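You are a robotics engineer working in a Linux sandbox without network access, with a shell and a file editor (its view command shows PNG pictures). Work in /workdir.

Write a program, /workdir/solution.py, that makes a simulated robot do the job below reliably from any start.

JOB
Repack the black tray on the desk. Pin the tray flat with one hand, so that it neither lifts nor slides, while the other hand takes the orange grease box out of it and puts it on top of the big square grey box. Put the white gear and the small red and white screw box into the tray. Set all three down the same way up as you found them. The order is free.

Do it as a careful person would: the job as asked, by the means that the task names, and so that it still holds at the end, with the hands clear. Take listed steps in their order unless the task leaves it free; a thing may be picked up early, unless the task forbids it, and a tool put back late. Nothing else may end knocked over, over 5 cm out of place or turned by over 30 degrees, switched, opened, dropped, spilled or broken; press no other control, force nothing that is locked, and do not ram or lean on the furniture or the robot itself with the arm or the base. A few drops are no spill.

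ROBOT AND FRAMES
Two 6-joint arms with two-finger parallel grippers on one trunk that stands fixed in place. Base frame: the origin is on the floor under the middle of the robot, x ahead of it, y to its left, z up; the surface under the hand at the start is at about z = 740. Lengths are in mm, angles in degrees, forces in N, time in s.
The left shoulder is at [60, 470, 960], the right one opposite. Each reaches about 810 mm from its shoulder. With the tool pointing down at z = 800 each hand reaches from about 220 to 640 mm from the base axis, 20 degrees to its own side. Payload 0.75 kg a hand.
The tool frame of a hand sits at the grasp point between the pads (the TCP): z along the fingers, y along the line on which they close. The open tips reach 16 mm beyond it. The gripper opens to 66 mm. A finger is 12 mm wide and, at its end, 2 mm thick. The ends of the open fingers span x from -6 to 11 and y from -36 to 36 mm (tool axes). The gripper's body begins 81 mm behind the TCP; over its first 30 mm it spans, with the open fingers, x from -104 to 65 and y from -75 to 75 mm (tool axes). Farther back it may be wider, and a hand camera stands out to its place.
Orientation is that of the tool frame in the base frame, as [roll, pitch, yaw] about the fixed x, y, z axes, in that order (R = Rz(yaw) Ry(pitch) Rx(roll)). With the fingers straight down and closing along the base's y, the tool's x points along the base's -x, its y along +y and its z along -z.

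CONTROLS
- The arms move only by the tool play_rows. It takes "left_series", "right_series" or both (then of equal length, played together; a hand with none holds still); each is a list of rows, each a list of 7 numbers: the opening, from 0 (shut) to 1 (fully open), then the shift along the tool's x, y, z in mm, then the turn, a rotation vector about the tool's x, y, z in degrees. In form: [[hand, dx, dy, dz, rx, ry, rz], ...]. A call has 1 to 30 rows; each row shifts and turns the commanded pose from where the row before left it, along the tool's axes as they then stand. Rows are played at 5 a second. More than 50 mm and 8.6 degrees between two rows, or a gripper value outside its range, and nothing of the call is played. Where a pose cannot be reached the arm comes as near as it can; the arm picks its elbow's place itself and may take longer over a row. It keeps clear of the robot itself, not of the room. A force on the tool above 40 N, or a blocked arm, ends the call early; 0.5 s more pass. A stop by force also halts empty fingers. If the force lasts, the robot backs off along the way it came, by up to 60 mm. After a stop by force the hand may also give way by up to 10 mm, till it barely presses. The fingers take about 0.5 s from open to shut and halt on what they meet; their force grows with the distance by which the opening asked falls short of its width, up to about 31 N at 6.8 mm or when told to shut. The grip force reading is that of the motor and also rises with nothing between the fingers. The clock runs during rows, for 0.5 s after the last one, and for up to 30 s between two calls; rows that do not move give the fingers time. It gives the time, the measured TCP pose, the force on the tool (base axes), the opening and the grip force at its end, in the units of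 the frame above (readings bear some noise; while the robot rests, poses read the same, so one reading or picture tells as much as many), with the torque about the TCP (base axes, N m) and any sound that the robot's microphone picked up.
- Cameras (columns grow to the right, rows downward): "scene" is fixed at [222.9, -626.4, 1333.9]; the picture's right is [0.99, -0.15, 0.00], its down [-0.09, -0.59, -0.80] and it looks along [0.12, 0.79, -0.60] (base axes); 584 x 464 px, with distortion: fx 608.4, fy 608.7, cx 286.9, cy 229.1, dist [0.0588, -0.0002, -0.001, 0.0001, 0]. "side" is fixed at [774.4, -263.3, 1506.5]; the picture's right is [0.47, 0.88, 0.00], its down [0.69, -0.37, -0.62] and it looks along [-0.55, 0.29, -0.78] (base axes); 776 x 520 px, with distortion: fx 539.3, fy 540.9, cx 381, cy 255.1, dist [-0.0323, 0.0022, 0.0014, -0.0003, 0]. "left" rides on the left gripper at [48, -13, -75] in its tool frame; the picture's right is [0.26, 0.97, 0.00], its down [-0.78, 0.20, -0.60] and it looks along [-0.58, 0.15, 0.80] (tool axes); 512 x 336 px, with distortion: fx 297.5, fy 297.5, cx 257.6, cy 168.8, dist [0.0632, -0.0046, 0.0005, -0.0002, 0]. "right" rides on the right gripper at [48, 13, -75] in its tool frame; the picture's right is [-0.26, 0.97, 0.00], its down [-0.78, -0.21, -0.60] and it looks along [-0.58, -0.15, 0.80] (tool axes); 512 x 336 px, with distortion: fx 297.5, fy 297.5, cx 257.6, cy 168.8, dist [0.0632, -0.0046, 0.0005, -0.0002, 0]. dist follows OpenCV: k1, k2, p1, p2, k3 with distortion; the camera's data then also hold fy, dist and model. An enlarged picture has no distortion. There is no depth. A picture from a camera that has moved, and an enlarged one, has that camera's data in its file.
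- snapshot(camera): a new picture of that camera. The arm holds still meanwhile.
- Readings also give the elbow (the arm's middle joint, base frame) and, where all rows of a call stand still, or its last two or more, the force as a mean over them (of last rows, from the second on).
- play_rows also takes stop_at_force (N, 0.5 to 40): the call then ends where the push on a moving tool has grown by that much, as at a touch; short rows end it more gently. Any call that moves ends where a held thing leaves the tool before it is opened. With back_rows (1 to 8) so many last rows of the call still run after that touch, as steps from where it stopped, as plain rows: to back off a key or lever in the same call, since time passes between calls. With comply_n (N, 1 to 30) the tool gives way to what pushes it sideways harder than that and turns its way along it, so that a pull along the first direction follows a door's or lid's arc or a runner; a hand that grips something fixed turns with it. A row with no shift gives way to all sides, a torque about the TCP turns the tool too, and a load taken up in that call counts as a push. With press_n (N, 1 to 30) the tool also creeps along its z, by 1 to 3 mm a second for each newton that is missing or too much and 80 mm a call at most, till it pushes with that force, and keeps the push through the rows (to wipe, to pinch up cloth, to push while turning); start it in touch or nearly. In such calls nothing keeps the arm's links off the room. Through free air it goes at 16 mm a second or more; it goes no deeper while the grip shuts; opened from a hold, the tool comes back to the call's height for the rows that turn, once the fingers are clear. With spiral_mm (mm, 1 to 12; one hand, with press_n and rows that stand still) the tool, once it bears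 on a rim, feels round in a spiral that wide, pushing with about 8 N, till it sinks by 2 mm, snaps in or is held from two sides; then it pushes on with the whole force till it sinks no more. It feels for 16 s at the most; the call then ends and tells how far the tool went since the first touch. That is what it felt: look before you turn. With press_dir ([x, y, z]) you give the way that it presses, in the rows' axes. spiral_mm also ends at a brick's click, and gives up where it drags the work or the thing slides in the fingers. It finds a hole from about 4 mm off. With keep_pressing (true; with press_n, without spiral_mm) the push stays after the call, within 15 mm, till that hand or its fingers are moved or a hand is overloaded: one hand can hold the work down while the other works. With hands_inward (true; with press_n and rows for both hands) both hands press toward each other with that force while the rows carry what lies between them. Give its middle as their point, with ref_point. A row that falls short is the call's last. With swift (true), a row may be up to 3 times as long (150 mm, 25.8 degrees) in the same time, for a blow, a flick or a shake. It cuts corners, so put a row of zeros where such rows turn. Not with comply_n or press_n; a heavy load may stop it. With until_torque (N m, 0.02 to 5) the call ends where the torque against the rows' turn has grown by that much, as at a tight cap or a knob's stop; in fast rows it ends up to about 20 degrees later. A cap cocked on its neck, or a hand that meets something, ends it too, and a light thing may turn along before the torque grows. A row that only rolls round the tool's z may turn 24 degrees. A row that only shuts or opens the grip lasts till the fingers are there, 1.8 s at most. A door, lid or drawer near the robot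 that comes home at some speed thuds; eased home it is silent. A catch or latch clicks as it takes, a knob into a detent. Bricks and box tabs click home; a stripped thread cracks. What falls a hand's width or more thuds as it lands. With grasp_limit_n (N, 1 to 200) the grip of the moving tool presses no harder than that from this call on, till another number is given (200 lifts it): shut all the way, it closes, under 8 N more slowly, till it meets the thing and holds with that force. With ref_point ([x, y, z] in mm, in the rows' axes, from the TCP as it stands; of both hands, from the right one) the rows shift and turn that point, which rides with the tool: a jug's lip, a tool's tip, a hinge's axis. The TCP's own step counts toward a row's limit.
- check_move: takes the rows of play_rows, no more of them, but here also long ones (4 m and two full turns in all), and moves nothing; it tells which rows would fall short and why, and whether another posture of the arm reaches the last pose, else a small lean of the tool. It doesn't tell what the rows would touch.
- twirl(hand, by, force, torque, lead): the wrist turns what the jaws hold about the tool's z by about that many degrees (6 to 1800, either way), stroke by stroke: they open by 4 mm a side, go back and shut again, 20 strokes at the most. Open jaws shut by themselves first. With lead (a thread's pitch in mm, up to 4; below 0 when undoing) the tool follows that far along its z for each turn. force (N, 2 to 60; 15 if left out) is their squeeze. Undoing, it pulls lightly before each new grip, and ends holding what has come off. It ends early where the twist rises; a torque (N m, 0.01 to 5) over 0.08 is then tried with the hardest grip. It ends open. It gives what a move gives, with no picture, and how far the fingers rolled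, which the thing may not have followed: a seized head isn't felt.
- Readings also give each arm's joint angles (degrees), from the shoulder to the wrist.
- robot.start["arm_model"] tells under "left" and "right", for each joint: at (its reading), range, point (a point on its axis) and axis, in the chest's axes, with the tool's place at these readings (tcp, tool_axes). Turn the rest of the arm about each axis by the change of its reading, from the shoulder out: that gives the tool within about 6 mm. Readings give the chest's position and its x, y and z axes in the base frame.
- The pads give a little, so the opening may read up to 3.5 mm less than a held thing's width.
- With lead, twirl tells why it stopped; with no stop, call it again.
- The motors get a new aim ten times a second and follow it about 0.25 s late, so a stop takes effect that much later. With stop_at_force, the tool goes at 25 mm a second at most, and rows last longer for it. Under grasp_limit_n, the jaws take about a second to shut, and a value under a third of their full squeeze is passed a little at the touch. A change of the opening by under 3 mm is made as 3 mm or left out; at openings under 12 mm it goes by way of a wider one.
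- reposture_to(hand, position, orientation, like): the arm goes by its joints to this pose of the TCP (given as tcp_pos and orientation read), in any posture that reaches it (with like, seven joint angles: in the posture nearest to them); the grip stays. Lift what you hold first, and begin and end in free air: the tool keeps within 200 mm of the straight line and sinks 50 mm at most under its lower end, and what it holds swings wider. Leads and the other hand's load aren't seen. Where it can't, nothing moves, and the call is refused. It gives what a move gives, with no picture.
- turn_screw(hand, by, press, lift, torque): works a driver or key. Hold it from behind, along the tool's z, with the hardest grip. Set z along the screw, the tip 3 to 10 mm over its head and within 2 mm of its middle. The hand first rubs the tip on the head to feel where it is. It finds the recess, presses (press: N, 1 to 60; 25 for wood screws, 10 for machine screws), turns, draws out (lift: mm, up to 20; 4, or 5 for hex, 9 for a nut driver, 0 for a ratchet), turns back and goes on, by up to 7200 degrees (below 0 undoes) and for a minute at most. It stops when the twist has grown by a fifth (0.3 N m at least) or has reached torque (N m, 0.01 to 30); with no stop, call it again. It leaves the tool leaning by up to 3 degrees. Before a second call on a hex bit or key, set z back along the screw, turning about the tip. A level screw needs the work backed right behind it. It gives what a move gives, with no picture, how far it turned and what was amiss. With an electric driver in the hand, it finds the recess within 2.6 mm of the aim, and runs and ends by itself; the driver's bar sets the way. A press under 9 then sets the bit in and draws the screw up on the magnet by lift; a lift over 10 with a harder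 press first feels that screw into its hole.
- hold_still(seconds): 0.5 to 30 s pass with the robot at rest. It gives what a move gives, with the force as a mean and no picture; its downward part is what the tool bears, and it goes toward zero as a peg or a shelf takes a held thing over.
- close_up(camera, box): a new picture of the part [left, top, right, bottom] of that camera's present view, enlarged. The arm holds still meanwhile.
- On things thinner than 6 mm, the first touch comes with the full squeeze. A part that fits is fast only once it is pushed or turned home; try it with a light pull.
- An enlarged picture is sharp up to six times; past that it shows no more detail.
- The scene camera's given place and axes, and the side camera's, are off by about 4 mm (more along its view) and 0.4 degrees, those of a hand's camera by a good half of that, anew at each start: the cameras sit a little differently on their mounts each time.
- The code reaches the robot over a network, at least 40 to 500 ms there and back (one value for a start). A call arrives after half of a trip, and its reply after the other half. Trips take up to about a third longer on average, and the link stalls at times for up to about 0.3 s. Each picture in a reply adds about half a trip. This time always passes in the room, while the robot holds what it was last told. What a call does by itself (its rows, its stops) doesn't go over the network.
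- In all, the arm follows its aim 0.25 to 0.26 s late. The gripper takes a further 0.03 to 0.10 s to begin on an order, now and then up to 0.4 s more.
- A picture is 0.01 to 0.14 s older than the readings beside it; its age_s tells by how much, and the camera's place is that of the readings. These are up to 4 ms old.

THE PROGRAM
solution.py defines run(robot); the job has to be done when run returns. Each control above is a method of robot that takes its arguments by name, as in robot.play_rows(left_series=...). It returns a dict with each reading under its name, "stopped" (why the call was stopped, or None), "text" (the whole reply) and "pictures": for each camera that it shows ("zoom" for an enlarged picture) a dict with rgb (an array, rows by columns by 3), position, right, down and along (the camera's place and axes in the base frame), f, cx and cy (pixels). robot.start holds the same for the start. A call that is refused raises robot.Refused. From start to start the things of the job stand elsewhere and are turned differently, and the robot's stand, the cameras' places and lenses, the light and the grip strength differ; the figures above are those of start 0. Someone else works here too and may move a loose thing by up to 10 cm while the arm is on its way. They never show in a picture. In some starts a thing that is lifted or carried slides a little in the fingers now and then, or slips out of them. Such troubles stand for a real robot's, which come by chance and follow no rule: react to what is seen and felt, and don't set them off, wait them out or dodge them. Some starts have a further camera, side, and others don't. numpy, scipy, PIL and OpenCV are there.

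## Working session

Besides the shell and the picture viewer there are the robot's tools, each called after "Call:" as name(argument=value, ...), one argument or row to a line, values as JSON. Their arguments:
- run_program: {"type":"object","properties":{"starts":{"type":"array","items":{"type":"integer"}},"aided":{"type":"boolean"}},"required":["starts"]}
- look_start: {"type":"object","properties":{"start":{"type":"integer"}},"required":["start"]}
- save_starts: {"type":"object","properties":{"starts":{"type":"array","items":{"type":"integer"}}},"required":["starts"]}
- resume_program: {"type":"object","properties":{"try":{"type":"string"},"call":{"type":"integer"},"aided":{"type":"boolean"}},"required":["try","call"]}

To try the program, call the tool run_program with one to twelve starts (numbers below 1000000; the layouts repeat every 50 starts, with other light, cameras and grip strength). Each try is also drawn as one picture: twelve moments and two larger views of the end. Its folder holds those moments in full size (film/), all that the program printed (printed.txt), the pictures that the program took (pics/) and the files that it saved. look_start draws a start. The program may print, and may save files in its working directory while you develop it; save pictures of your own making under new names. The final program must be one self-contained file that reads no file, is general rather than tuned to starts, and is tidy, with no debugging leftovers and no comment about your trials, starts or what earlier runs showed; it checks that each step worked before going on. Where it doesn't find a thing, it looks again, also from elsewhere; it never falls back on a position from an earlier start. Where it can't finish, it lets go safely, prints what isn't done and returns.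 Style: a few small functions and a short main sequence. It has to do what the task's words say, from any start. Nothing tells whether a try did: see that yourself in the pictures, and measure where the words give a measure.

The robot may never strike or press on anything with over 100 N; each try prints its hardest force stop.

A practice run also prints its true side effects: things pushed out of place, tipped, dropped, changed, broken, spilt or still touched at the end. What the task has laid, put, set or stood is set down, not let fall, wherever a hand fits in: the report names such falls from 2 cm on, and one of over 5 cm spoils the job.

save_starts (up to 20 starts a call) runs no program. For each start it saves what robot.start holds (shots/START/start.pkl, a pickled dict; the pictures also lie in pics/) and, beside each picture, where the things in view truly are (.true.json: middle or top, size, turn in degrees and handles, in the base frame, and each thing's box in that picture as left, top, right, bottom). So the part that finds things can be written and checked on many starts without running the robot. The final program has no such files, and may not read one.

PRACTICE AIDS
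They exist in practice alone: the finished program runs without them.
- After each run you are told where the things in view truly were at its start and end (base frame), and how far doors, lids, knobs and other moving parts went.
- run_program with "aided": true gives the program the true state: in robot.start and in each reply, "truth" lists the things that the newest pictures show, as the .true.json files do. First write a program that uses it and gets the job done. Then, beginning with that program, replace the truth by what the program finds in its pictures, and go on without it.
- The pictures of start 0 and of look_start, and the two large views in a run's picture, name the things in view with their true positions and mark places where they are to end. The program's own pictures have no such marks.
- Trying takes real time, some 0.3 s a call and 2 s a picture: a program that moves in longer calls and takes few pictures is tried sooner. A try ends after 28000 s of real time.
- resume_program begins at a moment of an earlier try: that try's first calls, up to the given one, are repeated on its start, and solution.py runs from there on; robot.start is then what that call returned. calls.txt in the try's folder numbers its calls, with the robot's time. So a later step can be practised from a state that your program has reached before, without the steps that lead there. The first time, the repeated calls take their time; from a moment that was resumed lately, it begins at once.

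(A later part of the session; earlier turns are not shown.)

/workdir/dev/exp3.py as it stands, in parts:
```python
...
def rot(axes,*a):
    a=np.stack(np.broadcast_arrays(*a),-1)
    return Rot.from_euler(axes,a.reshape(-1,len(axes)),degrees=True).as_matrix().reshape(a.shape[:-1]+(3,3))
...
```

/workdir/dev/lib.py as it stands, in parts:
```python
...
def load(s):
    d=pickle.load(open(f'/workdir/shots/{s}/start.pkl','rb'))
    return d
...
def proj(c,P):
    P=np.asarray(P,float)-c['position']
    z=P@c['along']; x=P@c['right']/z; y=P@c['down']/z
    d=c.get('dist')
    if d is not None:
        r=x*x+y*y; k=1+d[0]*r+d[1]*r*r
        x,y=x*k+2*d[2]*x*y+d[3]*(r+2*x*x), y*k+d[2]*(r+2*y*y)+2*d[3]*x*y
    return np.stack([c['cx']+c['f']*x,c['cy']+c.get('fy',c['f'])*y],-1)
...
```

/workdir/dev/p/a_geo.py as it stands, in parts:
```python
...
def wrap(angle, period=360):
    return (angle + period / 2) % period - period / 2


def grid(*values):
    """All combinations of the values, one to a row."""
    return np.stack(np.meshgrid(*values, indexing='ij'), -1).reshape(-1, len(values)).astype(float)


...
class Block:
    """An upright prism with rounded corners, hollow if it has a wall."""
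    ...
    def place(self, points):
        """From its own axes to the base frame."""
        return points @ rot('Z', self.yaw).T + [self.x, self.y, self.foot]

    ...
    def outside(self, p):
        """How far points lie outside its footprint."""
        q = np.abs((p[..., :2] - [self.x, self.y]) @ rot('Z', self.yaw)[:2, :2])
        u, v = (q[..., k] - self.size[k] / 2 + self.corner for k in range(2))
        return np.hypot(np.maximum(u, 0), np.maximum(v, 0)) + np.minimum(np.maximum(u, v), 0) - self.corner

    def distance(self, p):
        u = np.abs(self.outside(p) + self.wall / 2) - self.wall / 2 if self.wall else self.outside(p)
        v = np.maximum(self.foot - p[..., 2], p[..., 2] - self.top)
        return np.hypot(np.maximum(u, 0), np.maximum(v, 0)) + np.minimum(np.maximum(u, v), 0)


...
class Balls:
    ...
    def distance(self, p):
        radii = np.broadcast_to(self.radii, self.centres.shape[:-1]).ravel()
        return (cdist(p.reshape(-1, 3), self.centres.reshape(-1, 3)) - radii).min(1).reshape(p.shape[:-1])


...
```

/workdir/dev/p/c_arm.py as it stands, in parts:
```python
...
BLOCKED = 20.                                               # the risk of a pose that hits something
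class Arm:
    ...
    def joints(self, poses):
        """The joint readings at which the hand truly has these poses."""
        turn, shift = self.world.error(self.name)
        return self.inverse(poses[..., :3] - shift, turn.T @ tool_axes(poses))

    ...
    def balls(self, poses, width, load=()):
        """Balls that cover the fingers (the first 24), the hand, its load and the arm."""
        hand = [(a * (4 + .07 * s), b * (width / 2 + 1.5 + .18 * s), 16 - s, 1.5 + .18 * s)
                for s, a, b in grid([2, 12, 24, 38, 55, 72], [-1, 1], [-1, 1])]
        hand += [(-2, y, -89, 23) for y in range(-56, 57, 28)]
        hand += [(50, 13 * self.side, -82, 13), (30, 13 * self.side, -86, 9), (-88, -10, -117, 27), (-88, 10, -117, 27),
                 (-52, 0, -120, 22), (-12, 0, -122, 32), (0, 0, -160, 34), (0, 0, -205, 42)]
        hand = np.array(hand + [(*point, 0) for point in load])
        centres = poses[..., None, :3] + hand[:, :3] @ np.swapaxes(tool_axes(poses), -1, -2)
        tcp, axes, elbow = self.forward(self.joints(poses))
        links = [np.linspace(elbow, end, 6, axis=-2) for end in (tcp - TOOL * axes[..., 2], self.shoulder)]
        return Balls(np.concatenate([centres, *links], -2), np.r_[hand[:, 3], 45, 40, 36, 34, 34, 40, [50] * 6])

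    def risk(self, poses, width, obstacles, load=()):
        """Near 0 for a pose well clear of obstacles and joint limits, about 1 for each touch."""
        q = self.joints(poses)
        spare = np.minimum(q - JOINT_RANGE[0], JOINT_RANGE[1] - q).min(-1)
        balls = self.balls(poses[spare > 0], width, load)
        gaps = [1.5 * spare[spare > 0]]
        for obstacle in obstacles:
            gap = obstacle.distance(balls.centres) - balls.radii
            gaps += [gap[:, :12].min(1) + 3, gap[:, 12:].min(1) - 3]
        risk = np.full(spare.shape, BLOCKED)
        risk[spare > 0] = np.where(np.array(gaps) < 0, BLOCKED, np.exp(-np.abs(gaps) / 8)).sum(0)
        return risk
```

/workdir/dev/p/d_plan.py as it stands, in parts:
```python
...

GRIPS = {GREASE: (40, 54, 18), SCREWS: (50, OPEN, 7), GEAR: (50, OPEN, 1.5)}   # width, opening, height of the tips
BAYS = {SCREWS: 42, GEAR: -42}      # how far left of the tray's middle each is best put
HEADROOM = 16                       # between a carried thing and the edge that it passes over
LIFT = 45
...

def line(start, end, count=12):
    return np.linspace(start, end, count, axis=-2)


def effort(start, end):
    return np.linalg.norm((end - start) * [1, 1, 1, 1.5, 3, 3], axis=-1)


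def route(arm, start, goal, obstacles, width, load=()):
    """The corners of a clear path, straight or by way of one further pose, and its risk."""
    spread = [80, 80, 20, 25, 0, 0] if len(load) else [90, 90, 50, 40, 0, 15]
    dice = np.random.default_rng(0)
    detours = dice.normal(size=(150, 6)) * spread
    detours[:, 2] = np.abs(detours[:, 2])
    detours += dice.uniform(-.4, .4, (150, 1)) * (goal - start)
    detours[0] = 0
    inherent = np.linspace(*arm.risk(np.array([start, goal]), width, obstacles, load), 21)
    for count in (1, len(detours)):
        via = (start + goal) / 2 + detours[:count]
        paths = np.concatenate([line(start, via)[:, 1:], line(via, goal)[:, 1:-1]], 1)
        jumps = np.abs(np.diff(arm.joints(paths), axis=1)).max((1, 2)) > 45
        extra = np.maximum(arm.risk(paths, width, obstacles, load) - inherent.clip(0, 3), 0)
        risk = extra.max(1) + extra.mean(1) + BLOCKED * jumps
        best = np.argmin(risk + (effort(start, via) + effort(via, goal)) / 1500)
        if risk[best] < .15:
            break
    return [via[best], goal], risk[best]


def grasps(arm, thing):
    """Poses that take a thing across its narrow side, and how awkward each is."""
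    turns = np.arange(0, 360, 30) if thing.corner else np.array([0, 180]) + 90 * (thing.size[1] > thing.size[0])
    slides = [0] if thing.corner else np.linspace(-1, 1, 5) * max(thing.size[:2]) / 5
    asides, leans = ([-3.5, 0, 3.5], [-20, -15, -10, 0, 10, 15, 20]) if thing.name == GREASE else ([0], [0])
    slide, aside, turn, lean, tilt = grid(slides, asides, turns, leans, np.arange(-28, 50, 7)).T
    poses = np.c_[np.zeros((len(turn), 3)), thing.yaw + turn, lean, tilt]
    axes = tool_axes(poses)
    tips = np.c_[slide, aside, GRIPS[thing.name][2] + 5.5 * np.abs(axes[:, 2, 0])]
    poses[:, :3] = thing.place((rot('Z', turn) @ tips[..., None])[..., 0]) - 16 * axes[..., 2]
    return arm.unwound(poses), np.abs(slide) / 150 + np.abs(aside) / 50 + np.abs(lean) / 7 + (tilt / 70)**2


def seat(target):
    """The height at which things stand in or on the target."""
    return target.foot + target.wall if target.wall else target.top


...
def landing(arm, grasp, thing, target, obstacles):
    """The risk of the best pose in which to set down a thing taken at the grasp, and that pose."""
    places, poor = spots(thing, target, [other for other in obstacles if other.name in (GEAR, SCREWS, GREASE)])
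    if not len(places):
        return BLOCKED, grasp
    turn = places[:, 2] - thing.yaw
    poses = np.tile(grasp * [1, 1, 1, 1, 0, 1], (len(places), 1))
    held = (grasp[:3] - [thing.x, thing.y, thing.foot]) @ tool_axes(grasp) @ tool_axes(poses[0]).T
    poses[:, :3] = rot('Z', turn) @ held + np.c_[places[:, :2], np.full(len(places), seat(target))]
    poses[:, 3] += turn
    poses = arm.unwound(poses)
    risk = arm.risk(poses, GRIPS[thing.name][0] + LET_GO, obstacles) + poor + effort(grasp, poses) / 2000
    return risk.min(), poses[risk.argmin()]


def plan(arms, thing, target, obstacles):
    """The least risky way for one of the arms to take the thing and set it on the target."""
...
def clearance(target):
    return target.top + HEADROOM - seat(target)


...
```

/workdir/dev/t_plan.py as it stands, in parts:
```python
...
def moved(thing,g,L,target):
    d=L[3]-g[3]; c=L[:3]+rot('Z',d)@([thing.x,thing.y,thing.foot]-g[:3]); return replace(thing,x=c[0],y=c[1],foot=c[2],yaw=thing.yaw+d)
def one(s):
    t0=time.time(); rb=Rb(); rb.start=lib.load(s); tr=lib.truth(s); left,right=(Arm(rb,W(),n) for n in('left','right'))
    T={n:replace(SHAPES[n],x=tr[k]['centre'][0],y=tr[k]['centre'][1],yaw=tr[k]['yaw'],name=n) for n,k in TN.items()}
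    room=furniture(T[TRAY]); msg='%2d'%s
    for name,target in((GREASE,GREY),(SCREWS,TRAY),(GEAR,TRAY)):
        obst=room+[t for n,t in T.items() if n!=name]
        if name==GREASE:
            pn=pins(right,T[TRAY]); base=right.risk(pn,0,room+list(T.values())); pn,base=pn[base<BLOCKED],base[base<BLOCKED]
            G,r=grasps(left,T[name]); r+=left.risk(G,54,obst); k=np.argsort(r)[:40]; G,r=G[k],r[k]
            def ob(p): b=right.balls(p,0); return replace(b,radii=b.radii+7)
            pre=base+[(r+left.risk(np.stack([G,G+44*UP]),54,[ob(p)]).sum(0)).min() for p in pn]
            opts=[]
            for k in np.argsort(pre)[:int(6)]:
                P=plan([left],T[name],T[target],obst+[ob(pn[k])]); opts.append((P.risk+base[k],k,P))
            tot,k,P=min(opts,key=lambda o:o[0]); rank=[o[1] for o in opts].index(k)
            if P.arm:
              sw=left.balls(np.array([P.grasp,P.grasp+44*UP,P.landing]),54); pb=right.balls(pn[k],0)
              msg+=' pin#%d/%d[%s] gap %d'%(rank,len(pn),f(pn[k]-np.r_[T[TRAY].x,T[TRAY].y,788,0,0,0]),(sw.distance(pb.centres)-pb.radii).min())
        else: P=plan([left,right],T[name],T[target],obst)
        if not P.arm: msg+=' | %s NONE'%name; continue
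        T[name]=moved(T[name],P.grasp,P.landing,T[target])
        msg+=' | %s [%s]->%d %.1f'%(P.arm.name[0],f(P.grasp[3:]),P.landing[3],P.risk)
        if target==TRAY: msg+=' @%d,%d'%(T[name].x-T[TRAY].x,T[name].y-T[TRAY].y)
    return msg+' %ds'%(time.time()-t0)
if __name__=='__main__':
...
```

```bash
cd /workdir/dev && python - <<'E'
s=open('p/d_plan.py').read()
a=s.index("def line("); b=s.index("def grasps")
s=s[:a]+'''def effort(start, end):
    return np.linalg.norm((end - start) * [1, 1, 1, 1.5, 3, 3], axis=-1)


def route(arm, start, goal, obstacles, width, load=()):
    """The corners of a path, bent at random until it is clear, and its risk."""
    spread = np.outer([0, 1, 1, 0], [50, 50, 10, 25, 0, 0] if len(load) else [60, 60, 50, 30, 0, 12])
    dice = np.random.default_rng(0)
    inherent = np.linspace(*arm.risk(np.array([start, goal]), width, obstacles, load), 24).clip(0, 3)
    best = np.linspace(start, goal, 4)
    for scale in (0, 1, 1, 1, .6, .6, .3):
        corners = best + scale * spread * dice.normal(size=(40 if scale else 1, 4, 6))
        corners[0] = best
        paths = np.linspace(corners[:, :-1], corners[:, 1:], 8, endpoint=False, axis=2).reshape(-1, 24, 6)
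        extra = np.maximum(arm.risk(paths, width, obstacles, load) - inherent, 0)
        flips = np.abs(np.diff(arm.joints(paths), axis=1)).max((1, 2)) > 45
        risk = extra.max(1) + extra.mean(1) + BLOCKED * flips
        k = np.argmin(risk + effort(corners[:, :-1], corners[:, 1:]).sum(1) / 1000)
        best = corners[k]
        if risk[k] < .2:
            break
    return best[1:], risk[k]


'''+s[b:]
s=s.replace("else ([0], [0])\n","else ([0], [0] if thing.corner else [-8, 0, 8])\n")
s=s.replace("np.arange(-28, 50, 7)","np.arange(-28, 43, 7)")
s=s.replace("if other.name in (GEAR, SCREWS, GREASE)]","if other.name in SHAPES and other.name != target.name]")
s=s.replace("SCREWS: (50, OPEN, 7)","SCREWS: (50, OPEN, 9)")
s=s.replace("HEADROOM = 16 ","RELAY = Block((220, 64, 3), 345, -25, yaw=-60)     # a strip of the desk that both hands reach\nHEADROOM = 16 ")
s=s.replace("return target.top + HEADROOM - seat(target)","return max(target.top, DESK + 32) + HEADROOM - seat(target)")
open('p/d_plan.py','w').write(s)
s=open('p/c_arm.py').read()
s=s.replace("[(-2, y, -89, 23) for y in range(-56, 57, 28)]","[(x, y, -89, 15) for x, y in grid([-11, 7], np.linspace(-62, 62, 6))]")
s=s.replace("""        risk[spare > 0] = np.where(np.array(gaps) < 0, BLOCKED, np.exp(-np.abs(gaps) / 8)).sum(0)""","""        gaps = np.array(gaps)
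        risk[spare > 0] = np.where(gaps < 0, BLOCKED - gaps, np.exp(-np.abs(gaps) / 8)).sum(0)""").replace("risk = np.full(spare.shape, BLOCKED)","risk = 2 * BLOCKED - spare")
open('p/c_arm.py','w').write(s)
s=open('t_plan.py').read()
s=s.replace("        else: P=plan([left,right],T[name],T[target],obst)\n","""        else:
            P=plan([left,right],T[name],T[target],obst)
            if P.risk>2.8:
                Q=plan([right],T[name],RELAY,obst); msg+=' | (%.1f) RELAY %.1f'%(P.risk,Q.risk)
                if Q.arm: T[name]=moved(T[name],Q.grasp,Q.landing,RELAY); P=plan([left,right],T[name],T[target],obst)
""")
open('t_plan.py','w').write(s)
E
export OMP_NUM_THREADS=1 OPENBLAS_NUM_THREADS=1; time python t_plan.py | sed 's/ @[-0-9,]*//g'
```

```text
 0 | grease box NONE | l [-38 0 21]->14 1.2 | (20.0) RELAY 0.8 | gear NONE 20s
 1 pin#3/157[-81 -77 -2 -3 34 53] gap 16 | l [0 0 14]->-51 2.0 | l [-108 0 14]->30 1.3 | l [-78 0 28]->-59 2.0 12s
 2 pin#4/245[-81 -77 -2 20 0 60] gap 32 | l [0 0 7]->-32 1.4 | l [66 0 -14]->-90 0.9 | l [-60 0 21]->-59 1.6 18s
 3 pin#4/216[-80 -77 0 -8 29 42] gap 17 | l [0 0 7]->0 1.7 | l [-5 0 21]->29 0.9 | l [-77 0 21]->-75 1.9 12s
 4 pin#1/107[-79 -81 -2 63 -34 53] gap 29 | l [0 0 7]->-55 1.5 | l [93 0 -7]->-90 0.9 | l [-61 0 28]->-59 1.7 13s
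 5 pin#2/333[-81 13 -2 91 -59 17] gap 16 | l [0 0 21]->-67 3.1 | l [-144 8 14]->0 2.7 | r [-79 0 28]->75 2.4 18s
 6 pin#0/175[-80 -77 0 -8 29 42] gap 15 | l [0 0 14]->-54 2.6 | l [-4 0 -7]->-89 2.3 | l [-50 0 35]->-30 2.1 10s
 7 pin#0/176[-80 -77 0 -8 29 42] gap 17 | l [0 0 7]->-41 2.2 | l [-72 0 21]->30 1.0 | (2.8) RELAY 0.9 | l [-60 0 7]->-75 1.4 8s
 8 pin#5/247[-81 -5 -2 91 -59 17] gap 22 | l [0 0 14]->-76 2.0 | l [-112 0 21]->30 1.1 | l [-139 0 21]->-75 2.3 19s
 9 | grease box NONE | l [-151 8 21]->15 2.7 | (20.0) RELAY 0.8 | gear NONE 20s
10 pin#5/247[-81 -5 -2 91 -59 17] gap 22 | l [0 0 14]->-60 2.5 | l [-1 0 -14]->-90 1.0 | l [-59 0 14]->-90 1.7 20s
11 pin#2/235[-81 -77 -2 20 0 60] gap 32 | l [0 0 7]->-19 1.4 | l [-57 0 -7]->-90 1.0 | l [-98 0 28]->-60 1.9 13s
12 pin#1/212[-81 -77 -2 20 0 60] gap 21 | l [0 0 14]->58 1.8 | l [-102 0 28]->30 1.0 | (20.0) RELAY 0.9 | l [-60 0 14]->-75 1.5 8s
13 pin#0/139[-51 -91 0 -6 49 12] gap 43 | l [-181 -10 -7]->-174 3.4 | l [-105 0 14]->29 1.3 | l [-69 0 21]->-61 1.8 4s
14 pin#0/179[-80 -77 0 -8 29 42] gap 21 | l [0 0 14]->-49 2.0 | l [53 0 -14]->-90 0.9 | l [-124 0 35]->-44 2.5 9s
15 pin#5/247[-81 -77 -2 20 0 60] gap 32 | l [0 0 7]->-49 1.4 | l [-48 0 0]->-90 1.4 | l [-78 0 28]->-44 1.8 17s
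16 pin#0/177[-80 -77 0 -8 29 42] gap 17 | l [0 0 7]->-21 2.0 | l [-153 0 -7]->-90 1.0 | l [-114 0 21]->-75 2.0 7s
17 pin#0/212[-81 -77 -2 20 0 60] gap 21 | l [0 0 14]->90 1.8 | (2.9) RELAY 0.6 | l [-60 0 21]->30 0.9 | l [-55 0 21]->-59 1.4 11s
18 | grease box NONE | l [-24 0 14]->15 1.2 | (20.0) RELAY 0.9 | gear NONE 19s
19 pin#3/234[-81 -77 -2 20 0 60] gap 32 | l [0 0 7]->-11 1.4 | l [-8 0 -7]->-90 1.1 | r [102 0 -28]->-105 2.5 9s
20 pin#1/129[-80 -77 0 -8 29 42] gap 12 | l [0 0 7]->15 3.3 | l [-37 0 -7]->-90 0.9 | l [95 0 -21]->120 1.8 15s
21 pin#2/152[-80 -77 0 -8 29 42] gap 17 | l [0 0 7]->61 1.7 | l [14 0 -7]->-90 0.7 | l [100 0 -21]->120 1.7 14s
22 pin#5/247[-81 -77 -2 20 0 60] gap 28 | l [0 0 14]->52 1.5 | l [-56 0 7]->30 1.1 | l [-98 0 28]->-60 2.1 18s
23 pin#4/236[-81 -77 -2 20 0 60] gap 32 | l [0 0 7]->-36 1.4 | l [-7 0 7]->30 1.0 | l [-111 0 28]->-60 2.6 13s
24 pin#3/137[-80 -77 0 -8 29 42] gap 17 | l [0 0 7]->-72 2.1 | l [-2 0 -7]->-90 0.8 | l [98 0 -21]->119 1.8 8s
25 | grease box NONE | l [-66 0 21]->14 1.3 | (20.0) RELAY 0.9 | gear NONE 19s
26 pin#5/242[-81 -5 -2 91 -59 17] gap 30 | l [0 0 21]->-107 2.1 | l [-99 0 21]->30 0.9 | l [-104 0 28]->-60 2.1 20s
27 pin#1/267[-71 -82 0 16 49 12] gap 47 | l [91 -20 7]->40 4.4 | l [-19 0 7]->16 1.2 | l [-95 0 28]->-44 2.2 8s
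28 pin#5/275[-82 -19 -2 17 0 60] gap 27 | l [-3 0 7]->-48 2.6 | l [-8 0 7]->26 1.0 | r [-57 0 28]->87 2.5 21s
29 pin#0/155[-81 -77 -2 20 0 60] gap 32 | l [0 0 7]->92 1.4 | l [26 0 -7]->-90 0.7 | l [-46 0 21]->-59 1.7 13s
30 pin#4/239[-83 -72 0 -11 29 42] gap 17 | l [-3 0 7]->-18 1.7 | l [-203 0 -7]->-92 1.4 | l [-71 0 14]->-93 1.5 12s
31 pin#2/141[-80 -77 0 -8 29 42] gap 17 | l [0 0 7]->-39 1.6 | l [5 0 -7]->-90 0.7 | l [-51 0 28]->-60 1.7 17s
32 | grease box NONE | l [-85 0 28]->14 1.2 | (20.0) RELAY 0.9 | gear NONE 17s
33 pin#1/253[-79 -80 -2 46 34 53] gap 43 | l [-91 0 7]->-118 1.1 | l [-121 0 14]->14 1.2 | l [-81 0 35]->-31 2.4 5s
34 | grease box NONE | l [-73 0 28]->15 1.3 | (20.0) RELAY 2.2 | gear NONE 19s
35 pin#5/247[-81 -77 -2 20 0 60] gap 32 | l [0 0 7]->-48 1.4 | (8.6) RELAY 1.0 | l [-60 0 21]->29 0.9 | l [-58 0 28]->-59 2.2 16s
36 pin#0/169[-79 -81 -2 63 -34 53] gap 20 | l [0 0 14]->-13 2.3 | l [-11 0 21]->29 1.1 | l [-61 0 28]->-60 1.9 15s
37 | grease box NONE | l [5 0 28]->15 1.6 | (20.0) RELAY 1.0 | gear NONE 12s
38 | grease box NONE | l [-68 0 -7]->-90 1.0 | (20.0) RELAY 0.9 | gear NONE 9s
39 pin#2/273[-83 -75 0 111 -49 12] gap 56 | l [-184 -15 -7]->-197 3.4 | (5.3) RELAY 0.6 | l [-60 0 14]->25 1.0 | l [-116 0 28]->-63 2.5 12s
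40 pin#1/212[-81 -77 -2 20 0 60] gap 21 | l [0 0 14]->68 1.8 | l [-79 0 28]->29 1.0 | (3.5) RELAY 0.9 | l [-60 0 14]->-75 1.5 10s
41 pin#0/205[-81 -77 -2 20 0 60] gap 21 | l [0 0 14]->-68 1.9 | l [-96 0 21]->30 0.9 | (2.8) RELAY 0.9 | l [-60 0 21]->-60 1.4 12s
42 pin#1/163[-80 -77 0 -8 29 42] gap 10 | l [0 0 0]->0 3.4 | l [-97 0 14]->29 1.0 | l [-63 0 35]->-45 2.3 4s
43 pin#2/238[-81 -77 -2 20 0 60] gap 28 | l [0 0 14]->14 1.4 | (3.3) RELAY 1.7 | l [-60 0 21]->29 0.9 | l [-53 0 21]->-59 1.3 15s
44 pin#5/219[-78 -77 -2 3 0 60] gap 28 | l [3 0 14]->-107 1.6 | l [34 0 -14]->-87 0.8 | l [-60 0 28]->-57 2.1 9s
45 pin#5/238[-81 -5 -2 91 -59 17] gap 24 | l [0 0 7]->-51 1.6 | l [32 0 -14]->-89 1.1 | l [-57 0 28]->-60 1.7 18s
46 pin#0/233[-81 -77 -2 20 0 60] gap 32 | l [0 0 7]->34 1.4 | (3.0) RELAY 1.8 | l [-60 0 21]->29 0.9 | l [-60 0 28]->-60 2.2 11s
47 pin#1/293[-75 -81 0 -4 49 12] gap 50 | l [-89 20 7]->-120 4.8 | l [-98 0 21]->16 1.4 | (3.3) RELAY 0.9 | r [90 0 21]->76 3.3 5s
48 pin#0/175[-80 -77 0 -8 29 42] gap 21 | l [0 0 14]->-47 2.0 | l [-57 0 21]->30 0.9 | l [-70 0 28]->-60 1.8 7s
49 pin#1/239[-81 -77 -2 20 0 60] gap 32 | l [0 0 7]->-36 1.4 | l [89 0 -7]->-90 1.7 | l [-74 0 28]->-60 1.8 13s
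real	6m8.036s
user	10m34.339s
sys	0m35.707s
```

```bash
cd /workdir/dev && cat > p/b_vis.py <<'E'


# ---------------------------------------------------------------- seeing

# The upper faces as patches (half width, from, to, colour), and the mix of colours that shows each best.
FACES = {GREY: [(58, -58, 58, (212, 200, 180)), (58, 26, 58, (142, 146, 150)), (47, 32, 49, (190, 190, 190)),
                (49, -15, 15, (100, 95, 88)), (44, -46, -28, (180, 170, 153))],
         GREASE: [(20, -50, 50, (232, 155, 80)), (20, 22, 50, (243, 130, 52)), (17, -6, 6, (125, 90, 55)),
                  (15, -38, -25, (205, 140, 78))],
         SCREWS: [(35, -25, 25, (245, 240, 230)), (35, 11, 25, (210, 100, 95)), (20, -8, 8, (125, 122, 118)),
                  (25, -19, -12, (210, 205, 197))],
         GEAR: [(26, -26, 26, (225, 218, 205))],
         TRAY: [(98, -85, 85, (48, 45, 45))]}
MIXES = {GREY: (0, .5, .5), GREASE: (1, 0, -.5), SCREWS: (0, 1, 0), GEAR: (0, .5, .5), TRAY: (1, 0, 0)}
SYMMETRY = {GREY: 90, GREASE: 180, SCREWS: 180, GEAR: 30, TRAY: 180}
SLOTS = {name: np.arange(6) + 6 * k for k, name in enumerate(['scene', 'side', 'left', 'right', *SHAPES])}


class World:
    """One Gaussian over the errors of the cameras and the poses of the things: a turn and a shift for each."""

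    def __init__(self):
        self.mean = np.zeros(6 * len(SLOTS))
        self.cov = np.diag(np.r_[np.repeat([.4, 4, .4, 4, 3, 5, 3, 5], 3), np.ones(6 * len(SHAPES))]**2)
        self.known = set()

    def error(self, camera, state=None):
        state = (self.mean if state is None else state)[SLOTS[camera]]
        return Rotation.from_rotvec(state[:3], degrees=True).as_matrix(), state[3:]

    def thing(self, name, state=None):
        yaw, x, y, foot = (self.mean if state is None else state)[SLOTS[name][2:]]
        return replace(SHAPES[name], x=x, y=y, foot=foot, yaw=yaw, name=name)

    def things(self, but=None):
        return [self.thing(name) for name in SHAPES if name in self.known and name != but]

    def put(self, thing, doubt):
        """Forget what was known of a thing, and believe it to be here."""
        slot = SLOTS[thing.name]
        self.mean[slot] = 0, 0, thing.yaw, thing.x, thing.y, thing.foot
        self.cov[slot], self.cov[:, slot] = 0, 0
        self.cov[slot, slot] = np.array([1, 1, doubt, doubt, doubt, .7])**2
        self.known.add(thing.name)

    def drift(self, hand, degrees):
        """A hand's error changes as its joints turn."""
        self.cov[SLOTS[hand], SLOTS[hand]] += np.repeat([1., 9], 3) * min(degrees / 50, 1.5)


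class View:
    """A picture, with the parts of the robot that may stand in its way."""

    def __init__(self, world, camera, picture, pivot, hiding):
        self.world, self.camera, self.picture, self.pivot = world, camera, picture, pivot
        gain = np.clip(225 / np.percentile(picture['rgb'][..., 0], 98), 1, 1.4)
        self.image = cv2.GaussianBlur((picture['rgb'] * gain).astype(np.float32), (0, 0), .7)
        self.hiding = Balls(self.local(np.vstack([b.centres for b in hiding])), np.hstack([b.radii for b in hiding]) + 1.5)

    def frame(self, state=None):
        turn, shift = self.world.error(self.camera, state)
        axes = np.array([self.picture[key] for key in ('right', 'down', 'along')]).T
        return turn @ (self.picture['position'] - self.pivot) + self.pivot + shift, turn @ axes

    def local(self, points, state=None):
        eye, axes = self.frame(state)
        return (points - eye) @ axes

    def pixels(self, points, state=None):
        p, lens = self.local(points, state), self.picture
        u = p[..., :2] / np.maximum(p[..., 2:], 1)
        r = np.minimum((u * u).sum(-1, keepdims=True), 3)
        return u * (1 + lens['dist'][0] * r + lens['dist'][1] * r * r) * [lens['f'], lens['fy']] + [lens['cx'], lens['cy']]

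    def colours(self, pixels):
        flat = pixels.reshape(len(pixels), -1, 2).astype(np.float32)
        return cv2.remap(self.image, flat, None, cv2.INTER_LINEAR, borderMode=cv2.BORDER_REPLICATE).reshape(*pixels.shape[:-1], 3)

    def shows(self, points, blocks=(), state=None):
        """Which points are in the picture and hidden neither by the robot nor by the blocks."""
        u, rays = self.pixels(points, state), self.local(points, state)
        seen = ((u > 3) & (u < np.array(self.image.shape[1::-1]) - 4)).all(-1)
        far = np.linalg.norm(rays, axis=-1, keepdims=True)
        centres, radii = self.hiding.centres, self.hiding.radii
        ahead = rays / far @ centres.T
        seen &= ~(((centres**2).sum(1) - ahead**2 < radii**2) & (ahead > radii) & (ahead < far)).any(-1)
        back = (self.frame(state)[0] - points) / far
        for block in blocks:
            seen &= block.distance(points + np.arange(3, 90, 3.)[:, None, None] * back).min(0) > -.2
        return seen


def smear(image, kernel):
    return cv2.filter2D(image.astype(np.float32), -1, kernel.astype(np.float32), borderType=cv2.BORDER_CONSTANT)


def slopes(rgb, name):
    return np.dstack(np.gradient(cv2.GaussianBlur(np.sqrt(np.abs(rgb @ MIXES[name])), (0, 0), .8)))


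def paint(name, points):
    """How a thing and its surroundings look from above, at points in its own axes."""
    rgb = np.zeros(points.shape)
    for half, low, high, colour in FACES[name]:
        rgb[(np.abs(points[..., 0]) <= half) & (points[..., 1] >= low) & (points[..., 1] <= high)] = colour
    rgb[SHAPES[name].outside(points) > -2.5 * (name == GEAR)] = (125, 90, 65) if name == TRAY else (80, 70, 60)
    return rgb


def search(view, thing, reach):
    """Match a thing's upper face against the picture as if seen from above; yields the best places."""
    def square(half):
        return grid(*[np.arange(-half, half + 1) * 3] * 2, 0).reshape(2 * half + 1, -1, 3)
    name, rim = thing.name, int(np.hypot(*thing.size[:2]) / 6) + 3
    ground, patch, directions = square(int(reach / 3) + rim) + [thing.x, thing.y, 0], square(rim), 0
    for z in (thing.foot, thing.top) if name == TRAY else (thing.top,):
        rgb, seen = view.colours(view.pixels(ground + [0, 0, z])), view.shows(ground + [0, 0, z])[..., None]
        slope = slopes(rgb, name)
        directions = directions + seen * slope / np.hypot(np.linalg.norm(slope, axis=-1, keepdims=True), .25)
    core = np.linalg.norm(patch, axis=-1) < min(thing.size[:2]) / 2.2
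    mean = np.abs(smear(rgb * seen, core) / (smear(seen, core)[..., None] + 1e-3))
    cast = np.log((mean + 25) / (paint(name, patch)[core].mean(0) + 25))
    likeness = np.exp(-cast.var(-1) / .25**2 - (cast.mean(-1) / .8)**2)
    yaws = {GEAR: [0], TRAY: np.arange(0, 180, 3)}.get(name, np.arange(0, 360, 7.5))
    scores = []
    for yaw in yaws:
        pattern = slopes(paint(name, patch @ rot('Z', yaw)), name)
        pattern /= np.linalg.norm(pattern, axis=-1).sum()
        scores.append(likeness * sum(smear(directions[..., k], pattern[..., k]) for k in range(2)))
    scores, ground = np.array(scores)[:, rim:-rim, rim:-rim], ground[rim:-rim, rim:-rim]
    for _ in range(3):
        k, i, j = np.unravel_index(scores.argmax(), scores.shape)
        search.score = scores[k, i, j]
        if scores[k, i, j] > .35:
            yield replace(thing, x=ground[i, j, 0], y=ground[i, j, 1], yaw=yaws[k])
        scores[:, np.linalg.norm(ground - ground[i, j], axis=-1) < 20] = 0


def edges(thing):
    """Short pieces of a thing's upper and lower outline, in its own axes."""
    if thing.name == GEAR:
        angles = (np.arange(0, 390, 30)[:, None] + [-10, -3.5, 3.5, 10]).ravel()[:49]
        lines = [np.resize([20.5, 26, 26, 20.5], (49, 1)) * rot('Z', angles)[..., 0]]
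    else:
        halves = [(thing.size[k % 2] / 2, thing.size[1 - k % 2] / 2 - thing.corner) for k in range(4)]
        lines = [np.linspace([a, -b, 0], [a, b, 0], int(b / 5) + 1) @ rot('Z', -90 * k) for k, (a, b) in enumerate(halves)]
    pieces = np.vstack([np.stack([line[:-1], line[1:]], 1) for line in lines])
    return np.vstack([pieces + [0, 0, thing.size[2]], pieces])


def fit(view, world, guess):
    """Pull a thing's outline onto the picture's edges. Gives the share that fits and the new mean and covariance."""
    name, pieces = guess.name, edges(guess)
    free = np.r_[SLOTS[view.camera], SLOTS[name][2:]]
    prior, state = np.linalg.inv(world.cov), world.mean.copy()
    state[SLOTS[name][3:5]] = guess.x, guess.y
    state[SLOTS[name][2]] += wrap(guess.yaw - state[SLOTS[name][2]], SYMMETRY[name])

    def middles(state):
        return view.pixels(world.thing(name, state).place(pieces.mean(1)), state)
    for span in np.array([9, 6, 4, 2.5, 2]) * (.6 if name == GEAR else 1):
        thing = world.thing(name, state)
        points = thing.place(pieces)
        seen = view.shows(points.mean(1), [thing, *world.things(but=name)], state)
        start, end = np.moveaxis(view.pixels(points, state), 1, 0)
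        normals = (end - start)[:, ::-1] * [1, -1] / (np.linalg.norm(end - start, axis=1, keepdims=True) + 1e-9)
        scale = view.picture['f'] / np.linalg.norm(view.local(points.mean((0, 1)), state))
        offsets = np.linspace(-1.5, 1.5, 41) * max(span * scale, 2)
        across = normals[:, None, None]
        strips = np.linspace(start, end, 9, axis=1)[:, 1:-1, None] + offsets[:, None] * across
        step = np.sqrt(view.colours(strips + .8 * across)) - np.sqrt(view.colours(strips - .8 * across))
        strength = np.linalg.norm(step.mean(1), axis=-1)
        peaks = (strength >= np.roll(strength, 1, 1)) & (strength >= np.roll(strength, -1, 1))
        best = (peaks * np.sqrt(strength) * np.exp(-(1.2 * offsets / offsets[-1])**2)).argmax(1)
        trust = seen * np.clip(strength[np.arange(len(best)), best] / 1.2, 0, 1)**2
        goals, noise = (start + end) / 2 + offsets[best, None] * normals, max(span * scale / 3, .7)
        for _ in range(3):
            now, J = middles(state), np.zeros((len(pieces), len(state)))
            miss = ((goals - now) * normals).sum(1)
            for k in free:
                J[:, k] = ((middles(state + .05 * (np.arange(len(state)) == k)) - now) * normals).sum(1) / .05
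            weights = trust / (noise**2 + miss**2) / 3
            cov = np.linalg.inv(J.T * weights @ J + prior)
            state = state + cov @ (J.T * weights @ miss - prior @ (state - world.mean))
    hits = trust * (np.abs(miss) < max(scale, 1))
    fit.dbg = (start, end, seen, hits)
    return hits.sum() / max(seen.sum(), len(pieces) / 4), state, cov
E
cat > t_vis.py <<'E'
import sys,time,copy
src=''.join(open(f'p/{n}.py').read() for n in('a_geo','b_vis','c_arm')); exec(src)
import lib
from multiprocessing import Pool
cv2.setNumThreads(1)
np.set_printoptions(suppress=True,linewidth=200,precision=1)
TN={TRAY:'tool tray',GREASE:'grease box',GREY:'hotend box',SCREWS:'screw box',GEAR:'printed gear'}
class Rb: pass
def draw(v):
    im=v.picture['rgb'][:,:,::-1].copy()
    for a,b,s_,h_ in zip(*fit.dbg):
        if s_: cv2.line(im,tuple((a*16).astype(int)),tuple((b*16).astype(int)),(0,255,0) if h_>.4 else (0,0,255),1,cv2.LINE_AA,4)
    return im
if __name__=='__main__':
    P=np.array([[*lib.load(s)['left_tcp_pos'],*lib.load(s)['right_tcp_pos']] for s in range(60)]); print(P.min(0),P.max(0))
    ims=[np.hstack([lib.load(s)['pictures'][c]['rgb'][:,:,::-1] for c in('left','right')]) for s in(0,4,13,27,33,46)]
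    cv2.imwrite('v.png',cv2.resize(np.vstack([np.hstack(ims[2*i:2*i+2]) for i in range(3)]),None,fx=.75,fy=.75,interpolation=cv2.INTER_AREA))
E
export OMP_NUM_THREADS=1 OPENBLAS_NUM_THREADS=1; python t_vis.py
```

```text
[ 280.6  104.8  949.3  280.6 -265.5  928.2] [ 393.7  262.1 1135.9  427.4  -33.  1056.6]
```

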